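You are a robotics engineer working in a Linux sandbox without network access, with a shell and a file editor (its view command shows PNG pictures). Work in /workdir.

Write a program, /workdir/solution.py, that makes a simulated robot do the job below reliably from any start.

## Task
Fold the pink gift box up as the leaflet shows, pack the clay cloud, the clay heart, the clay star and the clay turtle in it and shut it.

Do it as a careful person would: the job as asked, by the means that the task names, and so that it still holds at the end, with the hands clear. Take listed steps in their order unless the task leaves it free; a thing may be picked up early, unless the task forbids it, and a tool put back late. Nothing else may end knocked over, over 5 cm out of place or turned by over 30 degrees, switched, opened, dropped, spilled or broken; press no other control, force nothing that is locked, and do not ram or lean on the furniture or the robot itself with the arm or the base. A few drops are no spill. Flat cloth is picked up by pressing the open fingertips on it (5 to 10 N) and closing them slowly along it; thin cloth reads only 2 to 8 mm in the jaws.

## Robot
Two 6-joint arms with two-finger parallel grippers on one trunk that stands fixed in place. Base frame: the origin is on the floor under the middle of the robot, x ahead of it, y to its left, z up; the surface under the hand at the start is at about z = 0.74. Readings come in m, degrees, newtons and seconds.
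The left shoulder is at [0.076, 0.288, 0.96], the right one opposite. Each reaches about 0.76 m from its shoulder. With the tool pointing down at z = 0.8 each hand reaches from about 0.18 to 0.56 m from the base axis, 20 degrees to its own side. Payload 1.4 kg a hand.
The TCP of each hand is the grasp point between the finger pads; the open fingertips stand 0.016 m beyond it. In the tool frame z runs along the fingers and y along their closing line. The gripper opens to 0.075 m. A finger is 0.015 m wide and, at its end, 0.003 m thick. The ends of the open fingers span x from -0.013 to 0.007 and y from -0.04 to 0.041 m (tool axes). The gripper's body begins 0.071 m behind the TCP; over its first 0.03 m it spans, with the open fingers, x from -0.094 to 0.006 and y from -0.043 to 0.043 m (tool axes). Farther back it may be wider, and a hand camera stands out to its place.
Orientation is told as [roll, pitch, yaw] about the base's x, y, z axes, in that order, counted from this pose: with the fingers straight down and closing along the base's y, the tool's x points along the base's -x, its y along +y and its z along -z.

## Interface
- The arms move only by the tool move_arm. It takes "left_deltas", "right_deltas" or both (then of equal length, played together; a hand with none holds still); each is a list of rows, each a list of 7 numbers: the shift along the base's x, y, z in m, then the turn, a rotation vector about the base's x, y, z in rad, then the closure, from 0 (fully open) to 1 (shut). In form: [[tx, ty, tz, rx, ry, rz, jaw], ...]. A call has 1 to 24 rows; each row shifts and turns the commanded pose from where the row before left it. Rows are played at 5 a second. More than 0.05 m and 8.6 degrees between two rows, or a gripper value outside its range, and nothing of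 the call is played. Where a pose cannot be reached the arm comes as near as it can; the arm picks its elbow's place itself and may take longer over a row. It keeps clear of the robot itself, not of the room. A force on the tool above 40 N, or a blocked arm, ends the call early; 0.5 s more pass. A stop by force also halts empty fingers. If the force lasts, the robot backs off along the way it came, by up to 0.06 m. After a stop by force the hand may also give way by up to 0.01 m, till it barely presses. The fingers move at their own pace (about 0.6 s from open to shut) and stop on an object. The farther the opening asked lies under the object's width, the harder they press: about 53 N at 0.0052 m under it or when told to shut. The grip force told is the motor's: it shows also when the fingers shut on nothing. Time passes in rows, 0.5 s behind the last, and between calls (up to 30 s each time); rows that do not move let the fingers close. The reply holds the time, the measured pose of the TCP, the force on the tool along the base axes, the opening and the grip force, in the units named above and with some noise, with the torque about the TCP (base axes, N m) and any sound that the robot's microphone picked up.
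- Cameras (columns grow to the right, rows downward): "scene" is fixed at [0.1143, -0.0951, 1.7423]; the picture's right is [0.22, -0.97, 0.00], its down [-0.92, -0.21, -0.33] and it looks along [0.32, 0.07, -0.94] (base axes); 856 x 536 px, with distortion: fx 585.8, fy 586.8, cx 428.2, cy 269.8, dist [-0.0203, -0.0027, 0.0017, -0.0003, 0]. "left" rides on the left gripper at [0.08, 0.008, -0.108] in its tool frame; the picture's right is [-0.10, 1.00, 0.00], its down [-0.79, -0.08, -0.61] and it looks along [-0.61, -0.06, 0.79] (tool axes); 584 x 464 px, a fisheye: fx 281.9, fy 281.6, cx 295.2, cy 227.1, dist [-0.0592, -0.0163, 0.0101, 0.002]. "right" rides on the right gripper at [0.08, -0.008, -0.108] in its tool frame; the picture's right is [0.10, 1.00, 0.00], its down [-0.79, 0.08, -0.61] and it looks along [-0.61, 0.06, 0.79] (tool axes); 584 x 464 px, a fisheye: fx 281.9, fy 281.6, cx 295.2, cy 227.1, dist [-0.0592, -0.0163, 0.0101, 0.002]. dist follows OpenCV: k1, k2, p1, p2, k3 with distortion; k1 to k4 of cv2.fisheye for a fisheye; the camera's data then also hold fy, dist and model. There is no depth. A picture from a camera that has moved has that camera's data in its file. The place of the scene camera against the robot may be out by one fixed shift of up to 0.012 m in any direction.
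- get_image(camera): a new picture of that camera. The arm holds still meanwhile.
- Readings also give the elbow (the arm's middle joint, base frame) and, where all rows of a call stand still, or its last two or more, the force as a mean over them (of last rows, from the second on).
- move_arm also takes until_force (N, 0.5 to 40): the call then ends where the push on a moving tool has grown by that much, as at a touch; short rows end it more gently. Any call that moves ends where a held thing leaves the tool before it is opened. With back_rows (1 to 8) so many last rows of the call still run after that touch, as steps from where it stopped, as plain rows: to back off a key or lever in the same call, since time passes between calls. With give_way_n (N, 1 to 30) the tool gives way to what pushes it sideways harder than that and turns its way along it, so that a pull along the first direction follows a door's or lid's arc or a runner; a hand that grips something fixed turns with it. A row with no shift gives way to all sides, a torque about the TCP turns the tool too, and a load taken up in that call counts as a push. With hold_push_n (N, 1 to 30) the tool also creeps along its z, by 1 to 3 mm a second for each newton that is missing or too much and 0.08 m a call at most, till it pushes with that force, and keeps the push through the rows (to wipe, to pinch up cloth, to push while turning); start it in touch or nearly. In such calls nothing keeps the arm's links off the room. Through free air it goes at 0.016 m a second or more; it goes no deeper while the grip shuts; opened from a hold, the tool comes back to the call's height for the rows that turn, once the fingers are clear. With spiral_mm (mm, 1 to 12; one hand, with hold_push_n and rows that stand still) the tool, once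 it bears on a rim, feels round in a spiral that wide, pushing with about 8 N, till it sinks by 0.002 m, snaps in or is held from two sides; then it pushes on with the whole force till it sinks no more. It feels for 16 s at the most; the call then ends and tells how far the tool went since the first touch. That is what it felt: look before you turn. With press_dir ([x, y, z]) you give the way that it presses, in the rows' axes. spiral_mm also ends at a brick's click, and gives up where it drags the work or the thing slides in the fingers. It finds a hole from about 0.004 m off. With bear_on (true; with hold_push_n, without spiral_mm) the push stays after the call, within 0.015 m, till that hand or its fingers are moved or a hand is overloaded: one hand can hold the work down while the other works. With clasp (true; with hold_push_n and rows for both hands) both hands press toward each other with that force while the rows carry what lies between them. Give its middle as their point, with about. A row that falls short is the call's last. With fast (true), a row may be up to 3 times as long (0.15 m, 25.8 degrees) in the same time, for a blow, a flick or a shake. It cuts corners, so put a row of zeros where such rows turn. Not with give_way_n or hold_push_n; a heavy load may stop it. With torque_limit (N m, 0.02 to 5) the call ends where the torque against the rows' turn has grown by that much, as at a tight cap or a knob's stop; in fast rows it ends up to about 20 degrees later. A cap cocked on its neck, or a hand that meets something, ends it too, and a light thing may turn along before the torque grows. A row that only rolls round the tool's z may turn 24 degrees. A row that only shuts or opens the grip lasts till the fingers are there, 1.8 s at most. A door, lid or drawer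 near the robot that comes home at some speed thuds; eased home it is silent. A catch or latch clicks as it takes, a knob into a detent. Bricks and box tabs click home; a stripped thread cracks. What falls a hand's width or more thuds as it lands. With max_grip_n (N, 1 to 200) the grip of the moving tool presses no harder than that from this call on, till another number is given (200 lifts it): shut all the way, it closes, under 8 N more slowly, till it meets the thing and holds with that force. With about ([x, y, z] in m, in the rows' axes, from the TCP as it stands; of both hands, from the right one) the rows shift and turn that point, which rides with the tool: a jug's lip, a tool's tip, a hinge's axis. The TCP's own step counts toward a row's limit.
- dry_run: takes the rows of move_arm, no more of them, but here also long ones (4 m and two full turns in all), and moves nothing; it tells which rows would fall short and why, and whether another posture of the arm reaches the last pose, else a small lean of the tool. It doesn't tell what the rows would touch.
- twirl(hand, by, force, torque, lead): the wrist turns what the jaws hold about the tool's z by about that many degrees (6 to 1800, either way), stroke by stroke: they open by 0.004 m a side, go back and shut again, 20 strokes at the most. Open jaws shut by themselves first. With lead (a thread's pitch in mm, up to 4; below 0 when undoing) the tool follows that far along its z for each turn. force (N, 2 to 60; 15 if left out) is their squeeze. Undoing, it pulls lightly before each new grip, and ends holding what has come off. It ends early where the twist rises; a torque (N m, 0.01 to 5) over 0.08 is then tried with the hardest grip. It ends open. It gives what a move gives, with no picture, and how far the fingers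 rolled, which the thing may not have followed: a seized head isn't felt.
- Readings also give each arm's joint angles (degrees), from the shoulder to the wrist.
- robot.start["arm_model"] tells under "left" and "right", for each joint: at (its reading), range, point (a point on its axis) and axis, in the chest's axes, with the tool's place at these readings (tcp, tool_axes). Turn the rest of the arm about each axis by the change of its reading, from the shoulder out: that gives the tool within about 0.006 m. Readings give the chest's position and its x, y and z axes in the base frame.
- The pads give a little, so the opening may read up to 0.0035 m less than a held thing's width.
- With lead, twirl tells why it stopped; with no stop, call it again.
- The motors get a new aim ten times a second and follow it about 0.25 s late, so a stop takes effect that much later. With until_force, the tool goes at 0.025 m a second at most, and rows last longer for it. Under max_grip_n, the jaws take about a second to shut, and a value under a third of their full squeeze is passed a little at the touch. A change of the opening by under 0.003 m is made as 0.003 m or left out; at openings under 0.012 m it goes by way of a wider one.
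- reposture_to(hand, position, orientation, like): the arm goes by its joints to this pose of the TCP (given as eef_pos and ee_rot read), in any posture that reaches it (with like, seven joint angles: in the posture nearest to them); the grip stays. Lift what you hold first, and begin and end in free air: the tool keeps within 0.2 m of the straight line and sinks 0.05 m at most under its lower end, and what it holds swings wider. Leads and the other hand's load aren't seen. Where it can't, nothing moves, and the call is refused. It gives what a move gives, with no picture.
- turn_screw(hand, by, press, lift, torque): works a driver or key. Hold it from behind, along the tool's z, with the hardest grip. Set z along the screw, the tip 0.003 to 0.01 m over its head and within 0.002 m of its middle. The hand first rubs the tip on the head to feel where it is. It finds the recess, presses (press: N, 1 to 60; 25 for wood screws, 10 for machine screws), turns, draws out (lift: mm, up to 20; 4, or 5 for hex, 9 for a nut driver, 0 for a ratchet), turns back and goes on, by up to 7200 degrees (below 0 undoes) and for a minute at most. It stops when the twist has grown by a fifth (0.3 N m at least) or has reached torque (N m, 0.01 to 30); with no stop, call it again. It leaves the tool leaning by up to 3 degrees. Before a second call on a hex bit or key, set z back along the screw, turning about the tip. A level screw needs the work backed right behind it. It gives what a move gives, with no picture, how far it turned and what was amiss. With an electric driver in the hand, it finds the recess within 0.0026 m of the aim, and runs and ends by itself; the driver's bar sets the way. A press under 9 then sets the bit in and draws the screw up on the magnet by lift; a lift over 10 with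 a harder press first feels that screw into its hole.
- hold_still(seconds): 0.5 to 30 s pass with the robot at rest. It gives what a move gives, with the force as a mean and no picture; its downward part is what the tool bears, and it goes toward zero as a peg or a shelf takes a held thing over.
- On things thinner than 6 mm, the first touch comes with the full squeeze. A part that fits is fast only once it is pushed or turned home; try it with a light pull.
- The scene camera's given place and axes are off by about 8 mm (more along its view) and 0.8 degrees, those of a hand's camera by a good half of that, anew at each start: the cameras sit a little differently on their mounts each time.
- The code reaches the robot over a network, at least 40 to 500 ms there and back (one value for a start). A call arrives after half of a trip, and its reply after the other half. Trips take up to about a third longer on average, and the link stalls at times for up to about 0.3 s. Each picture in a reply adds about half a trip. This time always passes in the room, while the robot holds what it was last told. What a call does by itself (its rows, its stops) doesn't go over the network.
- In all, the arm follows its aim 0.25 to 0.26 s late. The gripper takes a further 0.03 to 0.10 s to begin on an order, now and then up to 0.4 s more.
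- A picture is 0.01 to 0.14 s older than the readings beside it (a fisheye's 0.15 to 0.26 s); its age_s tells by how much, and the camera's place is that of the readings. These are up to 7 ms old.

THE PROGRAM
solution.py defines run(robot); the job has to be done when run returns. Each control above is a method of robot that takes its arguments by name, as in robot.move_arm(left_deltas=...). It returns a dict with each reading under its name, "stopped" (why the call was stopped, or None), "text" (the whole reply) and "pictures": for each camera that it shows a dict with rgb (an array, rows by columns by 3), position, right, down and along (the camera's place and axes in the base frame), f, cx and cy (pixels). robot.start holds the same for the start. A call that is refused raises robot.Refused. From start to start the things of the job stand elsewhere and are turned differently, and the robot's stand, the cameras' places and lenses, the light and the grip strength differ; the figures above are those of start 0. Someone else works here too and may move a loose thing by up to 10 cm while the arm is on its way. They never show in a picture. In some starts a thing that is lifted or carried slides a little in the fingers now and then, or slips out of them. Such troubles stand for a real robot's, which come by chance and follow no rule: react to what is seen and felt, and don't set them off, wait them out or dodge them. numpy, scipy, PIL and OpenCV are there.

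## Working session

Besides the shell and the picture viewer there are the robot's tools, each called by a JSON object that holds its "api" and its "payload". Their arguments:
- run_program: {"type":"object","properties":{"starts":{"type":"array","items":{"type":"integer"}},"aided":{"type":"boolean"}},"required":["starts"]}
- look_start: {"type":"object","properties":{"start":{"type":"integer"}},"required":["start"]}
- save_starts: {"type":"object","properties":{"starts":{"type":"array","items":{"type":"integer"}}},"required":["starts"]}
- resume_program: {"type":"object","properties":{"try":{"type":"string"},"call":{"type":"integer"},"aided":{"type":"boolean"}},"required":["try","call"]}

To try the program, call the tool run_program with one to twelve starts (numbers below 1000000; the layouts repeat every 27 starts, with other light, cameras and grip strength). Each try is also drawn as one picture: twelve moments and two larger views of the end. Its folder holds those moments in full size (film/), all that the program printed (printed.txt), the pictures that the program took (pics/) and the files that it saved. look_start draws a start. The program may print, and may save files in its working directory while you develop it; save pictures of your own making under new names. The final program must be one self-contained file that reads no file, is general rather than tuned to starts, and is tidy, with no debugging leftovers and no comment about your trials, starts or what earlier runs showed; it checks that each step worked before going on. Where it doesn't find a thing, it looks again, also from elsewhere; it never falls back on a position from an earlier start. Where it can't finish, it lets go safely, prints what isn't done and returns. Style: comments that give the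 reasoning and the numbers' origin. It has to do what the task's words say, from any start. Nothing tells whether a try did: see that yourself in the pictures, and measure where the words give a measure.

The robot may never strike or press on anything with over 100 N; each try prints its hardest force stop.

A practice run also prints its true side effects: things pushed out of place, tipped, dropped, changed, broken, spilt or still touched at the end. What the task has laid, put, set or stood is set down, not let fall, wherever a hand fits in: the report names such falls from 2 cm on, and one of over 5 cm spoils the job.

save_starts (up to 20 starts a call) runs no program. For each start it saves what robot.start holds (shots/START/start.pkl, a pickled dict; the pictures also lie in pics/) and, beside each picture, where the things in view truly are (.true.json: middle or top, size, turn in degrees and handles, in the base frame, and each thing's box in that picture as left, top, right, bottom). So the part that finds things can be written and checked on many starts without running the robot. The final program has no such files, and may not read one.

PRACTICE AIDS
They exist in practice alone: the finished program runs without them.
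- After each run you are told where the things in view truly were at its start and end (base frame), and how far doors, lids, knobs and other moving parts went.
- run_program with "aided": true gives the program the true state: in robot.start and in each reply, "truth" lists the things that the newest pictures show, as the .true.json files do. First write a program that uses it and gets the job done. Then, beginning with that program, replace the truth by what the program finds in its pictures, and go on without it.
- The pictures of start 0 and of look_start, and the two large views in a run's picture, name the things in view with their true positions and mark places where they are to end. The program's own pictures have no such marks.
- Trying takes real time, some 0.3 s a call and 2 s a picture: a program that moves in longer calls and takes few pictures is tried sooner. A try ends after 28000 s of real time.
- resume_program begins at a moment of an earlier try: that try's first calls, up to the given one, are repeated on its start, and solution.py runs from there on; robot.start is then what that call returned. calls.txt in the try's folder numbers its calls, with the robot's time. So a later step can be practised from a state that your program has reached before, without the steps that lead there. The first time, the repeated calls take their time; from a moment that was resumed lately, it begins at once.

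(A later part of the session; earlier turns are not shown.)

```bash
cd /workdir; cat src/a_base.py src/b_card.py
```

```text
import collections
import contextlib
import itertools

import cv2
import numpy as np
from scipy import ndimage
from scipy.spatial.distance import cdist
from scipy.spatial.transform import Rotation

# ---------------------------------------------------------------------------
# Geometry. Lengths are in m, poses are 4 x 4 matrices; most functions also
# take whole arrays of them.
# ---------------------------------------------------------------------------
AHEAD, LEFT, UP = np.eye(3)
TOOL_DOWN = np.diag([-1.0, 1.0, -1.0])  # the tool's axes at roll = pitch = yaw = 0


class Trouble(Exception):
    """A step cannot go on as planned."""


def turn(rotvec):
    return cv2.Rodrigues(np.asarray(rotvec, float))[0]


def rotvec(matrix):
    return Rotation.from_matrix(matrix).as_rotvec()


def about(axis, degrees):
    turns = Rotation.from_rotvec(np.outer(np.radians(degrees), axis))
    return turns.as_matrix().reshape(np.shape(degrees) + (3, 3))


def pose(rotation, position=(0, 0, 0)):
    out = np.zeros(np.broadcast_shapes(np.shape(rotation)[:-2], np.shape(position)[:-1]) + (4, 4))
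    out[..., :3, :3], out[..., :3, 3], out[..., 3, 3] = rotation, position, 1
    return out


def shift(vector):
    return pose(np.eye(3), vector)


def inverse(frame):
    return np.linalg.inv(frame)


def apply(frame, points):
    if np.ndim(points) == 1:
        return frame[..., :3, :3] @ points + frame[..., :3, 3]
    return points @ np.swapaxes(frame[..., :3, :3], -1, -2) + frame[..., None, :3, 3]


def hinge(point, axis, degrees):
    rotation = turn(np.radians(degrees) * np.asarray(axis))
    return pose(rotation, point - rotation @ point)


def between(a, b, share):
    return pose(turn(share * rotvec(b[:3, :3] @ a[:3, :3].T)) @ a[:3, :3],
                a[:3, 3] + share * (b[:3, 3] - a[:3, 3]))


def gap(a, b):
    """Shift and turn, in the common axes, that lead from pose a to pose b."""
    return np.concatenate([b[:3, 3] - a[:3, 3], rotvec(b[:3, :3] @ a[:3, :3].T)])


def norm(vector):
    return np.linalg.norm(vector, axis=-1)


def unit(vector):
    return np.asarray(vector, float) / norm(vector)[..., None]


def dot(a, b):
    return (a * b).sum(-1)


def sincos(degrees):
    return np.sin(np.radians(degrees)), np.cos(np.radians(degrees))


class Chain:
    """One arm: a yaw joint, three pitch joints in one upright plane, a wrist yaw and a roll."""
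    REAL = [0, 1, 3, 4, 5, 6]  # the third of the seven readings belongs to no joint

    def __init__(self, model, chest):
        at = np.radians(model["at"])[self.REAL]
        points = np.array(model["point"])[self.REAL] + chest
        self.low, self.high = np.radians(model["range"])[self.REAL].T
        self.foot = points[0] * [1, 1, 0]
        # The axes of the last two joints meet in the wrist's centre.
        axes = unit(np.array(model["axis"])[self.REAL])
        wrist = points[4] + axes[4] * ((points[5] - points[4]) @ axes[4])
        self.wrist = np.array(model["tool_axes"]) @ (wrist - chest - model["tcp"])
        # Places in the arm's plane are complex numbers: outward + i * upward.
        flat = [(p - self.foot) @ (np.cross(axes[1], UP) + 1j * UP) for p in (*points[1:4], wrist)]
        self.shoulder = flat[0]
        self.links = np.diff(flat) * np.exp(1j * np.cumsum(at[1:4]))

    def forward(self, joints):
        """The tool's pose; shoulder, elbow, wrist joint and wrist centre; the joints' axes."""
        sin, cos = np.sin(joints)[..., None], np.cos(joints)[..., None]
        out = cos[..., 0, :] * AHEAD + sin[..., 0, :] * LEFT
        across = cos[..., 0, :] * LEFT - sin[..., 0, :] * AHEAD
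        pitches = np.exp(-1j * np.cumsum(joints[..., 1:4], -1))
        flat = self.shoulder + (self.links * pitches) @ np.triu(np.ones((3, 4)), 1)
        points = self.foot + flat.real[..., None] * out[..., None, :] + flat.imag[..., None] * UP
        fifth = pitches[..., 2:].real * out + pitches[..., 2:].imag * UP
        straight = pitches[..., 2:].real * UP - pitches[..., 2:].imag * out
        z = straight * sin[..., 4, :] + across * cos[..., 4, :]
        side = straight * cos[..., 4, :] - across * sin[..., 4, :]
        rotation = np.stack([cos[..., 5, :] * fifth - sin[..., 5, :] * side,
                             -sin[..., 5, :] * fifth - cos[..., 5, :] * side, z], -1)
        tool = pose(rotation, points[..., 3, :] - rotation @ self.wrist)
        return tool, points, np.stack([UP + 0 * z, across, across, across, fifth, z], -2)

    def solve(self, tool):
        """The joints for a pose, and the degrees that the elbow has to spare before it is straight."""
        wrist = apply(tool, self.wrist) - self.foot
        yaw = np.arctan2(wrist[..., 1], wrist[..., 0])
        level = (tool[..., 0, :3] + 1j * tool[..., 1, :3]) * np.exp(-1j * yaw)[..., None]
        out, across, up = level.real, level.imag, tool[..., 2, :3]  # of the tool's three axes
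        pitch = np.pi - np.arctan2(out[..., 2], -up[..., 2])
        fifth = np.cos(pitch)[..., None] * out - np.sin(pitch)[..., None] * up  # in tool axes
        span = norm(wrist[..., :2]) + 1j * wrist[..., 2] - self.links[2] * np.exp(-1j * pitch) - self.shoulder
        upper, lower = np.abs(self.links[:2])
        cosine = (abs(span) ** 2 - upper ** 2 - lower ** 2) / (2 * upper * lower)
        bend = np.arccos(np.clip(cosine, -1, 1))
        rise = np.angle(span) + np.angle(upper + lower * np.exp(1j * bend))
        second = np.angle(self.links[0]) - rise
        third = np.angle(self.links[1]) - (rise - bend) - second
        joints = np.stack([yaw, second, third, pitch - second - third, np.arccos(np.clip(across[..., 2], -1, 1)),
                           np.arctan2(-fifth[..., 1], fifth[..., 0])], -1)
        return joints, np.degrees(2 * (0.97 - cosine))

    def jacobian(self, joints, point):
        """How a point of the tool moves with each joint (6 x 3); times a force, the motors' torques."""
        _, points, axes = self.forward(joints)
        return np.cross(axes, point - np.array([self.foot, *points, points[3]]))


class View:
    """One picture with its lens; frame is the camera's pose as told."""

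    def __init__(self, picture):
        self.rgb = picture["rgb"]
        axes = np.array([picture["right"], picture["down"], picture["along"]], float).T
        self.frame = pose(Rotation.from_matrix(axes).as_matrix(), picture["position"])
        self.focal = np.array([picture["f"], picture.get("fy", picture["f"])])
        self.centre = np.array([picture["cx"], picture["cy"]])
        self.fisheye = picture.get("model") == "fisheye"
        self.dist = np.append(picture.get("dist", []), np.zeros(5))[:5]

    def project(self, points):
        """Pixels of points given in the camera's axes."""
        k = self.dist
        xy, z = points[..., :2], points[..., 2]
        if self.fisheye:
            r = np.maximum(np.hypot(xy[..., 0], xy[..., 1]), 1e-9)
            t = np.minimum(np.arctan2(r, z), 1.5)
            s = t * t
            flat = xy * (t * (1 + s * (k[0] + s * (k[1] + s * (k[2] + s * k[3])))) / r)[..., None]
        else:
            a, b = np.moveaxis(np.clip(xy / np.maximum(z, 1e-3)[..., None], -1.8, 1.8), -1, 0)
            s = a * a + b * b
            radial = 1 + s * (k[0] + s * (k[1] + s * k[4]))
            flat = np.stack([a * radial + 2 * k[2] * a * b + k[3] * (s + 2 * a * a),
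                             b * radial + k[2] * (s + 2 * b * b) + 2 * k[3] * a * b], -1)
        return flat * self.focal + self.centre

    def rays(self, pixels):
        """Unit rays, in the camera's axes, through these pixels."""
        flat = ((np.asarray(pixels, float) - self.centre) / self.focal).reshape(-1, 1, 2)
        if self.fisheye:
            flat = cv2.fisheye.undistortPoints(flat, np.eye(3), self.dist[:4])
        else:
            flat = cv2.undistortPoints(flat, np.eye(3), self.dist)
        return unit(np.column_stack([flat[:, 0], np.ones(len(flat))]))


# ---------------------------------------------------------------------------
# The card. Its own axes: origin on the table under the middle of the box's
# floor, x toward the lid, y to the left, z up. The cut is given in mm, as
# measured on rectified pictures of the flat blank.
# ---------------------------------------------------------------------------
TABLE = 0.74
CARD = 0.0028  # thickness


def mirrored(half):
    return half + [(x, -y) for x, y in half[::-1]]


def cut():
    """Each panel: parent, the middle of its crease, the way it lies from there, outline."""
    panels = {
        "floor": (None, (0, 0), (1, 0), mirrored([(81.5, 76.5), (-81.5, 76.5)])),
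        "front": ("floor", (-81.5, 0), (-1, 0), mirrored([(-81.5, 77.7), (-132.5, 77.7)])),
        "rim": ("front", (-132.5, 0), (-1, 0), mirrored([(-132.5, 73.5), (-139.5, 73.5)])),
        "inner": ("rim", (-139.5, 0), (-1, 0), mirrored(
            [(-139.5, 73.5), (-187.8, 70.5), (-187.8, 59), (-190.6, 57.5), (-190.6, 25.5), (-187.8, 24)])),
        "back": ("floor", (81.5, 0), (1, 0), mirrored([(132.5, 77.7), (81.5, 77.7)])),
        "lid": ("back", (132.5, 0), (1, 0), mirrored([(286, 73), (132.5, 73)])),
        "flap": ("lid", (286, 0), (1, 0), mirrored([(329.5, 56), (286, 67)])),
    }
    for name, s in (("left", 1), ("right", -1)):
        def side(outline):
            return [(x, s * y) for x, y in outline][::s]
        panels[name + " side"] = ("floor", (0, s * 76.5), (0, s), side(
            [(79, 76.5), (79, 127.8), (-79, 127.8), (-79, 76.5)]))
        panels[name + " front ear"] = (name + " side", (-78, s * 102.5), (-1, 0), side(
            [(-79, 79), (-79, 126), (-118, 126), (-137.5, 116), (-137.5, 79)]))
        panels[name + " back ear"] = (name + " side", (78, s * 102.5), (1, 0), side(
            [(136.5, 80), (136.5, 116), (117, 126), (79, 126), (79, 80)]))
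        panels[name + " wing"] = ("lid", (209, s * 71.8), (0, s), side(
            [(278.8, 73), (263.7, 115.2), (187, 115), (172, 109), (158, 100), (145, 88), (139, 73)]))
    return panels


class Panel:
    def __init__(self, parent, crease, outward, outline):
        self.parent = parent
        self.crease = np.array([crease[0] / 1000, crease[1] / 1000, CARD / 2])
        self.outward = np.array([*outward, 0.0])
        self.axis = np.cross(self.outward, UP)  # a positive angle folds the panel up
        # Crease axes: x outward, y along the crease, z to the box's inside.
        self.axes = pose(np.column_stack([self.outward, -self.axis, UP]), self.crease)
        self.outline = np.array(outline) / 1000  # anticlockwise
        # The convex hull as eight half planes (normal, offset); some come twice.
        hull = cv2.convexHull(self.outline.astype("float32"))[:, 0].astype(float)
        normals = unit((np.roll(hull, -1, 0) - hull)[:, ::-1] * [1, -1])
        self.bounds = np.resize(np.column_stack([normals, dot(normals, hull)]), (8, 3))
        rim = np.vstack([np.linspace(a, b, 1 + int(norm(b - a) / 0.03), endpoint=False)
                         for a, b in zip(hull, np.roll(hull, -1, 0))])
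        self.rim = np.column_stack([rim, np.zeros(len(rim))])

    def holds(self, points):
        """Which of these points of the flat blank lie on this panel."""
        x, y = points[..., 0, None], points[..., 1, None]
        (ax, ay), (bx, by) = self.outline.T, np.roll(self.outline, -1, 0).T
        crossed = ((ay > y) != (by > y)) & (x < ax + (y - ay) * (bx - ax) / (by - ay + 1e-12))
        return crossed.sum(-1) % 2 == 1


PANELS = {name: Panel(*data) for name, data in cut().items()}
NAMES = list(PANELS)
FOLDS = NAMES[1:]
BOUNDS = np.array([panel.bounds.T for panel in PANELS.values()])


def outlines():
    """Points along the cut edges and creases: panel number, place, outward normal, and whether it is a cut edge."""
    found = []
    for number, panel in enumerate(PANELS.values()):
        for a, b in zip(panel.outline, np.roll(panel.outline, -1, 0)):
            count, normal = round(norm(b - a) / 0.007), unit([b[1] - a[1], a[0] - b[0]])
            for point in np.linspace(a, b, 2 * count + 1)[1::2]:
                is_cut = not any(other.holds(point + 0.0008 * normal) for other in PANELS.values())
                if is_cut or panel.parent and PANELS[panel.parent].holds(point + 0.0008 * normal):
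                    found.append((number, [*point, 0], [*normal, 0], is_cut))
    return map(np.array, zip(*found))


EDGE_PANEL, EDGE_POINT, EDGE_NORMAL, EDGE_CUT = outlines()


def place_at(x, y, heading):
    return pose(about(UP, heading), np.stack(np.broadcast_arrays(x, y, TABLE), -1))


def flat_place(frame):
    return np.array([*frame[:2, 3], np.degrees(np.arctan2(frame[1, 0], frame[0, 0]))])


def kept(deepest):
    """The angle at which a crease rests after it was held for some seconds at this angle.

    Measured: it is elastic for 13 degrees, and springs back by half a degree more for each degree it keeps.
    """
    return max(0.0, (deepest - 13) / 1.52)


class Card:
    """The floor's pose and every crease's angle in degrees."""

    def __init__(self, frame, angles=None):
        self.frame = frame
        self.angles = dict.fromkeys(FOLDS, 0.0) | (angles or {})
        self.frames = {"floor": frame}  # for each panel, from the flat blank to where it now is
        for name in FOLDS:
            panel = PANELS[name]
            self.frames[name] = self.frames[panel.parent] @ hinge(panel.crease, panel.axis, self.angles[name])
        self.onto = np.array(list(self.frames.values()))
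        self.into = inverse(self.onto)

    def bent(self, angles):
        return Card(self.frame, self.angles | angles)

    def at(self, frame):
        return Card(frame, self.angles)

    def toward(self, other, share):
        return Card(between(self.frame, other.frame, share),
                    {name: angle + share * (other.angles[name] - angle) for name, angle in self.angles.items()})

    def axes(self, name):
        """The crease axes of a panel as they have turned with it."""
        return self.frames[name] @ PANELS[name].axes

    def rims(self):
        return np.vstack([apply(self.frames[name], panel.rim) for name, panel in PANELS.items()])

    def clearance(self, balls, ignore=()):
        """How far these balls (x, y, z, radius) are from the card."""
        heeded = [name not in ignore for name in NAMES]
        local = apply(self.into[heeded], balls[:, :3])
        beside = (local[..., :2] @ BOUNDS[heeded, :2] - BOUNDS[heeded, 2:]).max(-1, initial=0)
        over = np.maximum(np.abs(local[..., 2] - CARD / 2) - CARD / 2, 0)
        return (np.hypot(beside, over) - balls[:, 3]).min(initial=1)

    def ranges(self, eye, points):
        """For the rays from the eye to these points: at what share of the way they first meet the card."""
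        start, ends = apply(self.into, eye)[:, None], apply(self.into, points)
        shares = (CARD / 2 - start[..., 2]) / (ends[..., 2] - start[..., 2] + 1e-12)
        met = start[..., :2] + shares[..., None] * (ends - start)[..., :2]
        inside = (met @ BOUNDS[:, :2] - BOUNDS[:, 2:]).max(-1) < 0.001
        return np.where(inside & (shares > 0), shares, np.inf).min(0)
```

```bash
cd /workdir; cat src/c_arm.py
```

```text
# ---------------------------------------------------------------------------
# The arms
# ---------------------------------------------------------------------------
OPEN = 0.075
TIP = np.array([0.0, 0.0, 0.016])  # between the fingers' ends, in tool axes
GAINS = np.array([80, 80, 80, 10, 10, 10.0])  # N m per rad by which a joint yields
LAG = np.radians([0.3, 0.55, 0.55, 0.4, 0.42, 0.38])  # how far friction keeps a joint behind
STAND = (0.18, 0.93)  # the plate that the arms stand on ends at this x and lies under this z
# The parts of a hand that stick out most, as balls: camera, the body's corners, motor, wrist, fingertips.
BULK = np.array([(0.085, 0, -0.112, 0.022), *[(x, y, -0.086, 0.016) for x in (-0.08, -0.008) for y in (-0.028, 0.028)],
                 (-0.044, 0, -0.14, 0.034), (-0.044, 0, -0.185, 0.042), (0, 0, -0.02, 0.01)])


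def hand_balls(opening, tool=np.eye(4)):
    """The gripper as balls (x, y, z, radius)."""
    balls = []
    for depth in (0.001, 0.012, 0.026, 0.042, 0.06, 0.076):
        # A finger is a pyramid: its back slants by 45 degrees, its outer face by 16.
        radius = 0.0015 + 0.145 * depth
        for x in np.linspace(0.006 - radius, radius - 0.009 - depth, 2 + int(depth / 0.018)):
            balls += [(x, s * (opening / 2 + radius), TIP[2] - depth, radius) for s in (1, -1)]
    balls += [(x, y, -0.086, 0.016) for x in (-0.08, -0.056, -0.032, -0.008) for y in (-0.028, 0, 0.028)]
    balls += [(-0.044, 0, z, 0.034) for z in (-0.115, -0.14, -0.166)]  # the motor
    balls += [(x, 0, -0.115, 0.01) for x in (0, 0.02, 0.04, 0.06)] + [BULK[0]]  # the camera on its stalk
    return moved(np.array(balls), tool)


def moved(balls, frame):
    return np.column_stack([apply(frame, balls[:, :3]), balls[:, 3]])


def apart(balls, others):
    return (cdist(balls[:, :3], others[:, :3]) - balls[:, 3:] - others[:, 3]).min(initial=1)


def from_stand(points):
    return np.maximum(points[..., 0] - STAND[0], points[..., 2] - STAND[1])


def backed(tool, distance):
    return tool @ shift([0, 0, -distance])


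class Aim:
    """A pose of the tool, the force that a point of it is to put on the world there, and the jaws' opening."""

    def __init__(self, tool, force=(0, 0, 0), point=TIP, opening=None):
        self.tool, self.force, self.point = tool, np.array(force, float), np.array(point, float)
        self.opening = opening

    def toward(self, other, share):
        opening = None if other.opening is None else self.opening + share * (other.opening - self.opening)
        return Aim(between(self.tool, other.tool, share), self.force + share * (other.force - self.force),
                   other.point, opening)

    def within(self, frame):
        """This aim, which was given in the axes of a frame."""
        return Aim(frame @ self.tool, frame[:3, :3] @ self.force, self.point, self.opening)

    def pushing(self, force):
        return Aim(self.tool, force, self.point, self.opening)


class Arm:
    def __init__(self, name, start):
        self.name = name
        self.side = 1 if name == "left" else -1
        self.chain = Chain(start["arm_model"][name], np.array(start["chest position"]))
        self.offsets = np.zeros(6)  # true joints minus read joints
        self.trim = np.zeros(6)  # what the command needs besides, as learnt from the readings
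        self.note(start)
        self.mount = inverse(self.reading) @ View(start["pictures"][name]).frame
        self.wanted_opening = OPEN
        self.restart(self.reading)
        self.doubts = []

    def note(self, reply):
        angles = Rotation.from_euler("xyz", reply[self.name + "_ee_rot"], degrees=True)
        self.reading = pose(angles.as_matrix() @ TOOL_DOWN, reply[self.name + "_eef_pos"])
        self.joints = self.chain.solve(self.reading)[0]
        self.opening, self.grip = reply[self.name + "_opening"], reply[self.name + "_gripper_force"]

    def restart(self, command):
        """After a stop, the next rows count from about this pose."""
        self.command = command
        self.goal = self.loaded = self.joints
        self.way = np.zeros(6)
        self.force, self.point = np.zeros(3), TIP
        self.doubts = [1, 1, 1 / 2, 1 / 3]

    def rebase(self):
        """In free air the tool is where it was sent. That shows it if the robot has cut rows short unnoticed."""
        miss = gap(self.chain.forward(self.goal)[0], self.reading)
        if norm(miss * [1, 1, 1, 0.2, 0.2, 0.2]) > 0.011:
            self.doubts = [1, 1 / 2, 1 / 3]
        if self.doubts:
            miss *= self.doubts.pop(0)
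            self.command = pose(turn(miss[3:]) @ self.command[:3, :3], self.command[:3, 3] + miss[:3])

    @property
    def tool(self):
        return self.chain.forward(self.joints + self.offsets)[0]

    @property
    def aim(self):
        return Aim(self.chain.forward(self.goal + self.offsets)[0], self.force, self.point, self.wanted_opening)

    def solve(self, tool):
        """True joints for a pose, and the degrees to spare; the robot limits the joints as it reads them."""
        joints, spare = self.chain.solve(tool)
        read = joints - self.offsets
        room = np.minimum(np.minimum(joints, read) - self.chain.low, self.chain.high - np.maximum(joints, read))
        return joints, np.minimum(spare, np.degrees(room.min(-1)))

    def spare(self, tool):
        return self.solve(tool)[1]

    def bearing(self, aim):
        """The joints to ask for: beyond the aim by what they yield under its force."""
        joints = self.chain.solve(aim.tool)[0]
        return joints - self.offsets + self.chain.jacobian(joints, apply(aim.tool, aim.point)) @ aim.force / GAINS

    def command_for(self, aim):
        """The pose to ask for next. It is ahead by what the joints' friction takes."""
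        self.goal, self.force, self.point = self.chain.solve(aim.tool)[0] - self.offsets, aim.force, aim.point
        if aim.opening is not None:
            self.wanted_opening = aim.opening
        loaded = self.bearing(aim)
        self.way = np.clip(self.way + (loaded - self.loaded) / np.radians(0.25), -1, 1)
        self.loaded = loaded
        return self.chain.forward(np.clip(loaded + self.trim + LAG * self.way, self.chain.low, self.chain.high))[0]

    def balls(self, joints=None, hand=None):
        """The whole arm as balls, at these true joints or where it was sent."""
        tool, (shoulder, elbow, wrist, centre), _ = self.chain.forward(
            self.goal + self.offsets if joints is None else joints)
        links = np.vstack([np.linspace(shoulder, elbow, 5)[2:], np.linspace(elbow, wrist, 6)[1:],
                           (wrist + centre) / 2])
        return np.vstack([moved(hand_balls(self.wanted_opening) if hand is None else hand, tool),
                          np.column_stack([links, np.full(len(links), 0.042)])])


def route(arm, end, clearance, margin=0.02):
    """Joint waypoints to the end; near its ends a route may be as tight as they are."""
    chain, start = arm.chain, arm.goal + arm.offsets
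    ends = [(joints, clearance(joints)) for joints in (start, end)]
    levers = np.array([0.45, 0.45, 0.4, 0.25, 0.2, 0.12])  # m of the hand's way for each rad

    def length(*path):
        return norm(np.diff(path, axis=0) * levers).sum()

    def free(a, b):
        count = int(length(a, b) / 0.012) + 1
        for share in sorted(np.arange(1, count + 1) / count, key=lambda share: abs(share - 0.5)):
            joints = a + share * (b - a)
            if clearance(joints) < min(margin, *(tight - 0.002 + 0.15 * length(joints, q) for q, tight in ends)):
                return False
        return True

    def exits(joints):
        """The pose itself, and places straight back from it or above it that can be had freely."""
        tool = chain.forward(joints)[0]
        found = [[joints]]
        for way in (UP, -tool[:3, 2]):
            path = [joints]
            for distance in (0.02, 0.05, 0.09, 0.14):
                farther, spare = arm.solve(shift(way * distance) @ tool)
                if spare < 3 or not free(path[-1], farther):
                    break
                path = path + [farther]
                found.append(path)
        return found

    outs, ins = exits(start), [path[::-1] for path in exits(end)]
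    for out, back in sorted(itertools.product(outs, ins), key=lambda pair: length(*pair[0], *pair[1])):
        if free(out[-1], back[0]):
            return out + back
    # Else trees grow from both ends till they meet.
    chance = np.random.default_rng(0)
    for attempt in range(500):
        out, back = outs[chance.integers(len(outs))], ins[chance.integers(len(ins))]
        via = out[-1] + chance.random() * (back[0] - out[-1]) + chance.normal(size=6) * (0.03 + attempt / 6000) / levers
        if (via < chain.low).any() or (via > chain.high).any() or arm.spare(chain.forward(via)[0]) < 5 \
                or clearance(via) < margin:
            continue
        out, back = min(outs, key=lambda path: length(path[-1], via)), min(ins, key=lambda path: length(via, path[0]))
        there, onward = free(out[-1], via), free(via, back[0])
        outs += [out + [via]] * there
        ins += [[via] + back] * onward
        if there and onward:
            path, shorter = out + [via] + back, [start]
            while len(path) > 1:
                path = path[next((n for n in range(len(path) - 1, 1, -1) if free(path[0], path[n])), 1):]
                shorter.append(path[0])
            return shorter
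    if margin > 0.006:
        return route(arm, end, clearance, margin / 2)
    raise Trouble(f"no free way for the {arm.name} arm")


class Rig:
    """Both arms, moved by aims in the true base frame."""

    def __init__(self, robot):
        self.robot = robot
        self.left, self.right = self.arms = Arm("left", robot.start), Arm("right", robot.start)
        self.heard = ""

    def other(self, arm):
        return self.right if arm is self.left else self.left

    def move(self, paths, step=0.012, rest=0, **options):
        """Takes each arm through its aims, in step with the other; step is the way per row in m."""
        paths = {arm: aims if isinstance(aims, list) else [aims] for arm, aims in paths.items()}
        for arm, aims in paths.items():
            if arm.spare(np.array([aim.tool for aim in aims])).min() < -3:
                raise Trouble(f"the {arm.name} hand cannot reach that far")
        rows = {arm: [] for arm in paths}
        for number in range(max(map(len, paths.values()))):
            legs = {arm: (arm.aim, aims[min(number, len(aims) - 1)]) for arm, aims in paths.items()}
            count = 1 + int(max(max(norm(gap(a.tool, b.tool) * [1, 1, 1, 0.15, 0.15, 0.15]) / step,
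                                    norm(b.force - a.force) / 8) for a, b in legs.values()))
            for share in np.arange(1, count + 1) / count:
                self.add_rows(rows, {arm: arm.command_for(a.toward(b, share)) for arm, (a, b) in legs.items()})
        for _ in range(rest):
            self.add_rows(rows, {arm: arm.command for arm in paths})
        self.play(rows, options)

    @staticmethod
    def add_rows(rows, commands):
        """Rows are kept as pairs of the pose that they start from and their seven numbers."""
        deltas = {arm: gap(arm.command, command) for arm, command in commands.items()}
        # A row may be 0.05 m and 0.15 rad long.
        count = 1 + int(max(max(norm(d[:3]) / 0.049, norm(d[3:]) / 0.148) for d in deltas.values()))
        for arm, delta in deltas.items():
            row = [*map(float, delta / count), float(np.clip(1 - arm.wanted_opening / OPEN, 0, 1))]
            rows[arm] += [(between(arm.command, commands[arm], n / count), row) for n in range(count)]
            arm.command = commands[arm]

    def play(self, rows, options):
        total = len(next(iter(rows.values())))
        size = -(-total // -(-total // 24))
        for first in range(0, total, size):
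            try:
                reply = self.robot.move_arm(
                    **{arm.name + "_deltas": [row for _, row in rows[arm][first:first + size]] for arm in rows}, **options)
                why, played = reply["stopped"] or next((key for key in reply if "out of reach" in key), None), first + size
            except self.robot.Refused as refusal:
                reply, why, played = self.robot.hold_still(seconds=0.5), str(refusal), first
            self.note(reply)
            if why:
                for arm in self.arms if reply["stopped"] else rows:
                    arm.restart(arm.reading if reply["stopped"] else rows[arm][played][0] if played < total else arm.command)
                raise Trouble(why)

    def note(self, reply):
        self.heard += reply.get("heard") or ""
        for arm in self.arms:
            arm.note(reply)

    def wait(self, seconds):
        self.note(self.robot.hold_still(seconds=seconds))

    def settle(self, arm, within=0.0015):
        """In free air: brings the fingertips nearer to their aim than friction left them."""
        for _ in range(3):
            if norm(apply(arm.tool, TIP) - apply(arm.aim.tool, TIP)) < within:
                return
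            miss = np.clip(arm.goal - arm.joints, -0.02, 0.02)
            way = np.where(np.abs(miss) > np.radians(0.15), np.sign(miss), arm.way)
            # A joint that turns back gets only part of what friction may take, so that it does not overshoot.
            arm.way, arm.trim = way, np.clip(arm.trim + miss - 0.5 * LAG * (way - arm.way), -0.03, 0.03)
            self.move({arm: arm.aim}, rest=1)

    def jaws(self, arm, opening, **options):
        arm.wanted_opening = opening
        self.move({arm: arm.aim}, rest=3, **options)

    def loosely(self, arm, aims, **options):
        """A move in which card slides between the fingers. The robot stops at that as at a lost load; then go on."""
        other = self.other(arm)
        paths, hold = {arm: aims}, other.aim
        for left in (2, 1, 0):
            try:
                return self.move(paths, **options)
            except Trouble as trouble:
                if "left the tool" not in str(trouble) or not left:
                    raise
                paths = {arm: aims[-1] if isinstance(aims, list) else aims, other: hold}

    def steer(self, arm, aim, force, most=15.0):
        """Takes a fingertip to its aim against a load, by pushing harder while it lags; gives the force it took."""
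        for _ in range(3):
            self.loosely(arm, aim.pushing(force), step=0.008)
            place = apply(aim.tool, aim.point)
            miss = place - apply(arm.tool, aim.point)
            if norm(miss) < 0.002:
                break
            levers = arm.chain.jacobian(arm.joints + arm.offsets, place)
            force = force + 0.7 * np.linalg.solve(levers.T / GAINS @ levers, miss)
            force *= min(1, most / norm(force))
        return force
```

```bash
cd /workdir; cat src/e_work.py
```

```text
# ---------------------------------------------------------------------------
# Choosing how and where to do a piece of work, and bringing the card there
# ---------------------------------------------------------------------------
HOVER = 0.045  # a hand comes in from this far behind its grip
SIDES = ("left side", "right side")
AROUND = 0.045  # opening of jaws that go round a panel


def places_around(frame):
    """A grid of places (x, y, heading) where both hands reach the box's floor, and the index of this frame in it."""
    axes = []
    for here, low, high in zip(frame[:2, 3], (0.29, -0.17), (0.55, 0.13)):
        axes.append(here + 0.02 * np.arange(min(0, np.ceil((low - here) / 0.02)), max(0, (high - here) // 0.02) + 1))
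    axes.append(flat_place(frame)[2] + np.arange(-150, 151, 10))
    index = tuple(np.abs(axis - here).argmin() for axis, here in zip(axes, flat_place(frame)))
    return np.stack(np.meshgrid(*axes, indexing="ij"), -1), index


def flood(free, start):
    """How many steps lead from the start to each free node of a grid."""
    steps = np.full(free.shape, np.inf)
    steps[start] = 0
    while True:
        farther = np.where(free, np.minimum(steps, ndimage.minimum_filter(steps, 3, mode="nearest") + 1), steps)
        if (farther == steps).all():
            return steps
        steps = farther


def pinch(name, along, out, slant, flip):
    """A grip on a panel, in the axes of the flat blank, so far along its crease and out from it.

    The hand comes from the panel's free end, slanted toward the crease's y; flip tells on which side its camera is.
    """
    sin, cos = sincos(slant)
    x, z = flip * np.array([-sin, cos, 0]), -np.array([cos, sin, 0])
    return PANELS[name].axes @ pose(np.column_stack([x, np.cross(z, x), z]), [out, along, 0]) @ shift(-TIP)


def upright(tip, yaw, lean=0.0, toward=None):
    """Fingers down at a point; they lean to the camera's side, or toward a given heading."""
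    toward = yaw + 180 if toward is None else toward
    tilt = about(UP, toward) @ about(LEFT, lean) @ about(UP, yaw - toward)
    return pose(tilt @ TOOL_DOWN, tip) @ shift(-TIP)


def parking(arm):
    """Out of the card's and the other hand's way."""
    return upright([0.25, 0.32 * arm.side, 0.95], 10 * arm.side, 5)


class Way:
    """One way for one hand to take part in a piece of work: its poses, in the axes of the card's place."""

    def __init__(self, arm, tools, shapes, opening=0.003, touches=(), cost=0.0, **details):
        self.arm, self.shapes, self.touches, self.cost = arm, shapes, touches, cost
        self.tools = np.broadcast_to(tools, (len(shapes), 4, 4))
        self.openings = np.broadcast_to(opening, len(shapes))
        self.wall = None
        self.loads = []  # aims with the forces that the hand will use, where these are large
        self.__dict__.update(details)


Plan = collections.namedtuple("Plan", "score way helper frame node slides")


class Worker(Sight):
    """Margins are shares of what is ample: 1 is all that one could wish, 0 is touch or the end of reach."""

    def __init__(self, robot):
        super().__init__(robot)
        self.locked = False  # whether the inner wall's tabs have clicked into the floor
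        self.chance = np.random.default_rng(0)
        self.fickle = 0.0  # how much chance there is in a choice; more after a failure

    def figure_balls(self, but=None):
        return np.array([(*figure.place, figure.radius) for name, figure in self.figures.items()
                         if name != but and name not in self.taken]).reshape(-1, 4)

    def margin(self, arm, tools):
        """Of reach, and of room toward stand, leaflet, wall and table."""
        margin = np.atleast_1d(arm.spare(tools) / 15)
        good = margin > 0
        places, radii = apply(np.reshape(tools, margin.shape + (4, 4))[good], BULK[:, :3]), BULK[:, 3]
        margin[good] = np.min([margin[good], (from_stand(places) - radii).min(-1) / 0.025,
                               (self.from_room(places) - radii).min(-1) / 0.04,
                               (places[..., 2] - radii - TABLE)[:, :-1].min(-1) / 0.015], 0)
        return np.minimum(margin, 1)

    def card_margin(self, shapes, frames):
        """How clear the card, in these shapes, is of leaflet, figures and stand in each of these places."""
        rims = np.vstack([shape.rims() for shape in shapes])
        outline = rims[cv2.convexHull(rims[:, :2].astype("float32"), returnPoints=False)[:, 0]]
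        outline = np.linspace(outline, np.roll(outline, 1, 0), 4, endpoint=False).reshape(-1, 3)
        points = apply(frames, outline)
        margin = np.minimum(self.from_room(points).min(-1), points[..., 0].min(-1) - 0.1) / 0.02
        if rims[:, 2].max() > 0.12:
            margin = np.minimum(margin, apply(frames, rims[rims[:, 2] > 0.12])[..., 0].min(-1) / 0.02 - STAND[0] / 0.02)
        for *place, radius in self.figure_balls():
            local = apply(inverse(frames), np.array(place))
            margin = np.minimum(margin, (cdist(local[:, :2], rims[:, :2]).min(1) - radius) / 0.02)
        return np.minimum(margin, 1)

    def own_margin(self, way):
        """Of the hand toward the card. Fingertips have to come near it, so they count as thinner."""
        margin = 1.0
        for tool, shape, opening in zip(way.tools, way.shapes, way.openings):
            hand = hand_balls(opening)
            hand[:, 3] -= np.interp(hand[:, 2], [-0.045, -0.015], [0, 0.009])
            margin = min(margin, shape.clearance(moved(hand, tool), way.touches) / 0.012)
        return margin

    def margins(self, way, frames):
        margin = np.full(len(frames), self.own_margin(way))
        for tool in np.unique(way.tools, axis=0):
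            good = margin > 0
            if good.any():
                margin[good] = np.minimum(margin[good], self.margin(way.arm, frames[good] @ tool))
        return margin

    def joint_margin(self, ways, shapes, frame):
        """Of whole arms toward each other, the card and the figures."""
        margin = 1
        for number, shape in enumerate(shapes):
            # A way with one pose keeps it; one with fewer poses than there are shapes has left by then.
            arms = [way.arm.balls(way.arm.solve(frame @ way.tools[number % len(way.tools)])[0],
                                  hand_balls(way.openings[number % len(way.tools)]))
                    for way in ways if not 1 < len(way.tools) <= number]
            for balls in arms:
                # Fingers are meant to come near the card; their roots may lie against it.
                stout = moved(balls[balls[:, 3] > 0.0095], inverse(frame))
                stout[:, 3] -= 0.009 * (stout[:, 3] < 0.013)
                margin = min(margin, shape.clearance(stout) / 0.012, apart(balls, self.figure_balls()) / 0.01)
            if len(arms) == 2:
                margin = min(margin, (apart(*arms) - 0.01) / 0.04)
        for way, aim in [(way, aim.within(frame)) for way in ways for aim in way.loads if margin > 0]:
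            # An arm counts as blocked when it is 0.115 m from the pose asked for, as it may be under a load.
            yielded = gap(aim.tool, way.arm.chain.forward(way.arm.bearing(aim) + way.arm.offsets)[0])
            margin = min(margin, (0.11 - norm(yielded[:3])) / 0.03)
        if all(way.loads for way in ways) and margin > 0:
            # The robot keeps the poses that are asked for apart, and under a load these lie far beyond the true ones.
            for aims in itertools.product(ways[0].loads, ways[1].loads[:1]):
                arms = [way.arm.balls(way.arm.bearing(aim.within(frame)) + way.arm.offsets, hand_balls(way.openings[0]))
                        for way, aim in zip(ways, aims)]
                margin = min(margin, apart(*arms) / 0.08)
        return margin

    def robot_allows(self, ways, frame):
        """The robot keeps its arms farther apart than their shapes need, and goes by the poses asked for; ask it."""
        aims = [way.loads or [Aim(tool) for tool in way.tools] for way in ways]
        count = len(aims[0]) if ways[1].loads or len(aims[1]) == 1 else min(map(len, aims))
        rows = {}
        for way, some in zip(ways, aims):
            arm = way.arm
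            tools = [arm.command] + [arm.chain.forward(arm.bearing(aim.within(frame)))[0]
                                     for aim in [Aim(way.tools[0])] + [some[n if len(some) >= count else 0] for n in range(count)]]
            rows[arm.name + "_deltas"] = [[*map(float, gap(a, b)), 0.5] for a, b in zip(tools, tools[1:])]
        try:
            text = self.robot.dry_run(**rows)["text"]
        except self.robot.Refused:
            return True
        return "other arm" not in text or "(row 1:" in text

    def slides(self, grips):
        """For each of these grips that can be had now: in how many steps it slides the card to each place."""
        shape, (places, here) = self.shape(), places_around(self.card.frame)
        frames = place_at(*np.moveaxis(places, -1, 0))
        room = self.card_margin([shape], frames.reshape(-1, 4, 4)).reshape(places.shape[:3])
        roomy = room >= min(0.3, room[here] - 0.1)
        found = []
        for way in grips:
            tools = [way.tools[0], backed(way.tools[0], HOVER)]
            taking = Way(way.arm, tools, [shape] * 2, 0.036, way.touches)
            if way.cost == 0 or min(self.margins(taking, frames[here][None])[0],
                                    self.joint_margin([taking], taking.shapes, frames[here])) > 0.2:
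                reach = np.full(room.shape, -np.inf)
                reach[roomy] = self.margin(way.arm, frames[roomy] @ way.tools[0])
                found.append((way, flood(reach >= min(0.3, reach[here] - 0.1), here), reach))
        return found

    def choose(self, ways, helps=(), slides=()):
        """The best of these ways, the best help by the other hand, and the best place that the card can be slid to."""
        places, here = places_around(self.card.frame)
        steps = np.min([flood(np.zeros(places.shape[:3], bool), here)] + [slide[1] for slide in slides], 0)
        nodes = np.argwhere(steps < np.inf)
        frames = place_at(*places[tuple(nodes.T)].T)
        room = self.card_margin([s for way in ways[:1] + ways[-1:] for s in way.shapes], frames) if slides else np.ones(1)
        nodes, frames, room = nodes[room > 0], frames[room > 0], room[room > 0]
        # Sliding the card far costs time and is a risk; so is a new grip.
        away = norm(nodes - here)
        toll = 0.018 * away + 0.04 * (away > 0) + self.fickle * self.chance.random(len(nodes))

        def rated(candidates):
            found = [(way, np.minimum(room, self.margins(way, frames))) for way in candidates]
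            return [(way, margin, way.cost + self.fickle * self.chance.random())
                    for way, margin in found if margin.max(initial=0) > 0]

        options = []
        helpers = rated(helps) if helps else [(None, room, 0)]
        for (way, first, cost), (helper, second, more) in itertools.product(rated(ways), helpers):
            if helper is None or helper.arm is not way.arm:
                margin = np.minimum(first, second)
                best = np.argmax(np.where(margin > 0, margin - toll, -9))
                if margin[best] > 0:
                    options.append((margin[best], toll[best] + cost + more, way, helper, best))
        checked = []
        for margin, cost, way, helper, best in sorted(options, key=lambda option: option[1] - option[0])[:1200]:
            if sum(plan.score >= margin - cost for plan in checked) >= 12:
                break
            margin = min(margin, self.joint_margin([way, helper] if helper else [way], way.shapes, frames[best]))
            if margin > 0:
                checked.append(Plan(margin - cost, way, helper, frames[best], tuple(nodes[best]), slides))
        for plan in sorted(checked, key=lambda plan: -plan.score)[:40]:
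            if plan.helper is None or self.robot_allows([plan.way, plan.helper], plan.frame):
                return plan
        raise Trouble("no way to reach it")

    @staticmethod
    def best_of(planner, choices):
        plans = []
        for choice in choices:
            with contextlib.suppress(Trouble):
                plans.append(planner(choice))
        if not plans:
            raise Trouble("no way to reach it")
        return max(plans, key=lambda plan: plan.score)

    def shape(self):
        """The card as it is, in the axes of its place."""
        return Card(np.eye(4), self.card.angles)

    def wall_grips(self, walls, shapes=None, arms=None):
        """Ways to hold the card by a standing wall; the present one is the cheapest."""
        shapes = shapes or [self.shape()]
        grips = []
        for arm, wall, along, slant, flip in itertools.product(
                arms or self.arms, walls, (-0.025, 0.025), (-42, -28, -12, 12, 28, 42), (1, -1)):
            if flip * slant > -20:
                grips.append((arm, wall, pinch(wall, along, 0.026, slant, flip), 0.15))
        if self.holder and self.holder.wall in walls and self.holder.arm in (arms or self.arms):
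            grips.append((self.holder.arm, self.holder.wall, self.holder.grip, 0))
        return [Way(arm, [shape.frames[wall] @ grip for shape in shapes], shapes, 0.009 if wall == "front" else 0.003,
                    [wall] + ["rim", "inner", "left front ear", "right front ear"] * (wall == "front"),
                    cost, wall=wall, grip=grip) for arm, wall, grip, cost in grips]

    def any_slides(self):
        walls = ["front"] * self.locked + [name for name in SIDES if self.card.angles[name] > 45]
        return self.slides(self.wall_grips(walls))

    def travel(self, arm, tool, opening=None, load=(), card=None):
        """Through free air, by the joints, to a pose in the base frame; load is what the hand holds, as balls."""
        end, spare = arm.solve(tool)
        if spare < 0:
            raise Trouble(f"the {arm.name} hand cannot reach that far")
        if opening is not None:
            arm.wanted_opening = opening
        hand = np.vstack([hand_balls(arm.wanted_opening), *load])
        other, figures, card = self.other(arm).balls(), self.figure_balls(), card or self.card

        def clearance(joints):
            balls = arm.balls(joints, hand)
            places, radii = balls[:, :3], balls[:, 3]
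            stand = np.where(places[:, 2] - radii < 1.0, from_stand(places), 1)  # the upper arm rises from it
            fixed = np.min([places[:, 2] - TABLE, stand, self.from_room(places) - 0.005], 0) - radii
            return min(fixed.min(), apart(balls, figures),
                       apart(balls, other) - 0.03, card.clearance(balls) if card else 1)

        if clearance(end) < -0.025:
            raise Trouble(f"there is no room for the {arm.name} hand")
        path, arm.trim = [arm.goal + arm.offsets], np.zeros(6)
        for joints in route(arm, end, clearance)[1:]:
            count = 1 + int(np.abs((joints - path[-1]) / [0.08, 0.08, 0.09, 0.11, 0.11, 0.13]).max())
            path += list(np.linspace(path[-1], joints, count + 1)[1:])
        self.move({arm: [Aim(tool) for tool in arm.chain.forward(np.array(path[1:]))[0]]}, step=0.045, rest=1)
        arm.rebase()

    def park(self, *arms):
        for arm in arms:
            if norm(gap(arm.aim.tool, parking(arm))[:3]) > 0.03:
                self.travel(arm, parking(arm))

    def on_card(self, aim):
        return (aim if isinstance(aim, Aim) else Aim(aim)).within(self.card.frame)

    def hover(self, arm, tool, opening):
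        """Goes to a pose in the card's axes and looks; follows the card if it proves to be elsewhere."""
        for _ in range(3):
            self.travel(arm, self.card.frame @ tool, opening)
            self.look(arm)
            if norm(gap(arm.tool, self.card.frame @ tool)[:3]) < 0.02:
                return
        raise Trouble("the card is not where it was seen")

    def clamp(self, arm, aim=None):
        """Shuts the jaws on card. Empty they read 0, on one ply 2.3 mm."""
        arm.wanted_opening = 0
        self.move({arm: aim or arm.aim}, step=0.004, rest=4, max_grip_n=50)
        self.check_grip(arm)

    @staticmethod
    def check_grip(arm):
        if not 0.001 < arm.opening < 0.013:
            raise Trouble(f"the {arm.name} hand has no hold of the card")

    def open_and_leave(self, arm):
        self.move({arm: Aim(arm.aim.tool, opening=arm.wanted_opening)})
        self.jaws(arm, np.clip(arm.opening + 0.014, 0.03, OPEN))
        tools = [backed(arm.aim.tool, distance) for distance in (0.015, 0.03, HOVER)]
        self.move({arm: [Aim(tool) for tool in tools if arm.spare(tool) > 0] or arm.aim}, step=0.015)

    def let_go(self):
        if self.holder:
            arm, self.holder = self.holder.arm, None
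            self.open_and_leave(arm)
            self.believe(self.card)

    def take(self, way):
        if not (self.holder and self.holder.arm is way.arm and np.array_equal(self.holder.grip, way.grip)):
            self.let_go()
            self.park(self.other(way.arm))
            self.hover(way.arm, backed(self.shape().frames[way.wall] @ way.grip, HOVER), 0.036)
            self.move({way.arm: Aim(self.card.frames[way.wall] @ way.grip)})
            self.settle(way.arm, 0.003)
            self.clamp(way.arm)
            self.holder = way

    def bring(self, plan):
        """Slides the card to the plan's place by a wall, if it is not there; then the helper takes its wall."""
        places, here = places_around(self.card.frame)
        if plan.node != here:
            def toll(slide):
                way, steps, reach = slide
                keeps = plan.helper and plan.helper.wall == way.wall and plan.helper.arm is way.arm \
                    and np.array_equal(plan.helper.grip, way.grip)
                return 0.02 * steps[plan.node] + way.cost - 0.15 * bool(keeps) - 0.5 * min(reach[here], reach[plan.node])

            way, steps, _ = min((slide for slide in plan.slides if slide[1][plan.node] < np.inf), key=toll)
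            path = [plan.node]
            while steps[path[0]] > 0:
                # Back through the flood, as near to the straight line as it allows.
                count, node = steps[path[0]], np.array(path[0])
                before = [other for other in np.argwhere(steps == count - 1) if np.abs(other - node).max() == 1]
                path.insert(0, tuple(min(before, key=lambda other: norm(
                    other - here - (plan.node - np.array(here)) * (count - 1) / steps[plan.node]))))
            self.take(way)
            self.park(self.other(way.arm))
            held = inverse(self.card.frame) @ way.arm.aim.tool
            self.move({way.arm: [Aim(place_at(*places[node]) @ held) for node in path[1:]]}, step=0.02, rest=1)
            self.believe(self.card.at(plan.frame), 0.008)
            self.check_grip(way.arm)
        if plan.helper and plan.helper.wall:
            self.take(plan.helper)

    def presses(self, spots, shapes, newtons):
        """Ways to hold the card down with shut fingertips."""
        flat = [name for name in NAMES if all(shape.frames[name][2, 2] > 0.99 for shape in shapes)]
        leans = [(0, 0)] + list(itertools.product((12, 24), range(0, 360, 45)))
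        tools = [(upright([*spot, 0.005], yaw, lean, toward), lean)
                 for spot, yaw, (lean, toward) in itertools.product(spots, range(0, 360, 45), leans)]
        return [Way(arm, tool, shapes, 0, flat, lean / 300, loads=[Aim(tool, -newtons * UP)])
                for arm in self.arms for tool, lean in tools]

    def press(self, way):
        self.hover(way.arm, backed(way.tools[0], 0.025), 0)
        self.move({way.arm: [self.on_card(way.tools[0]), self.on_card(way.loads[-1])]}, step=0.007)

    def lift_off(self, arm):
        self.move({arm: [Aim(arm.aim.tool), Aim(backed(arm.aim.tool, 0.025))]})
```

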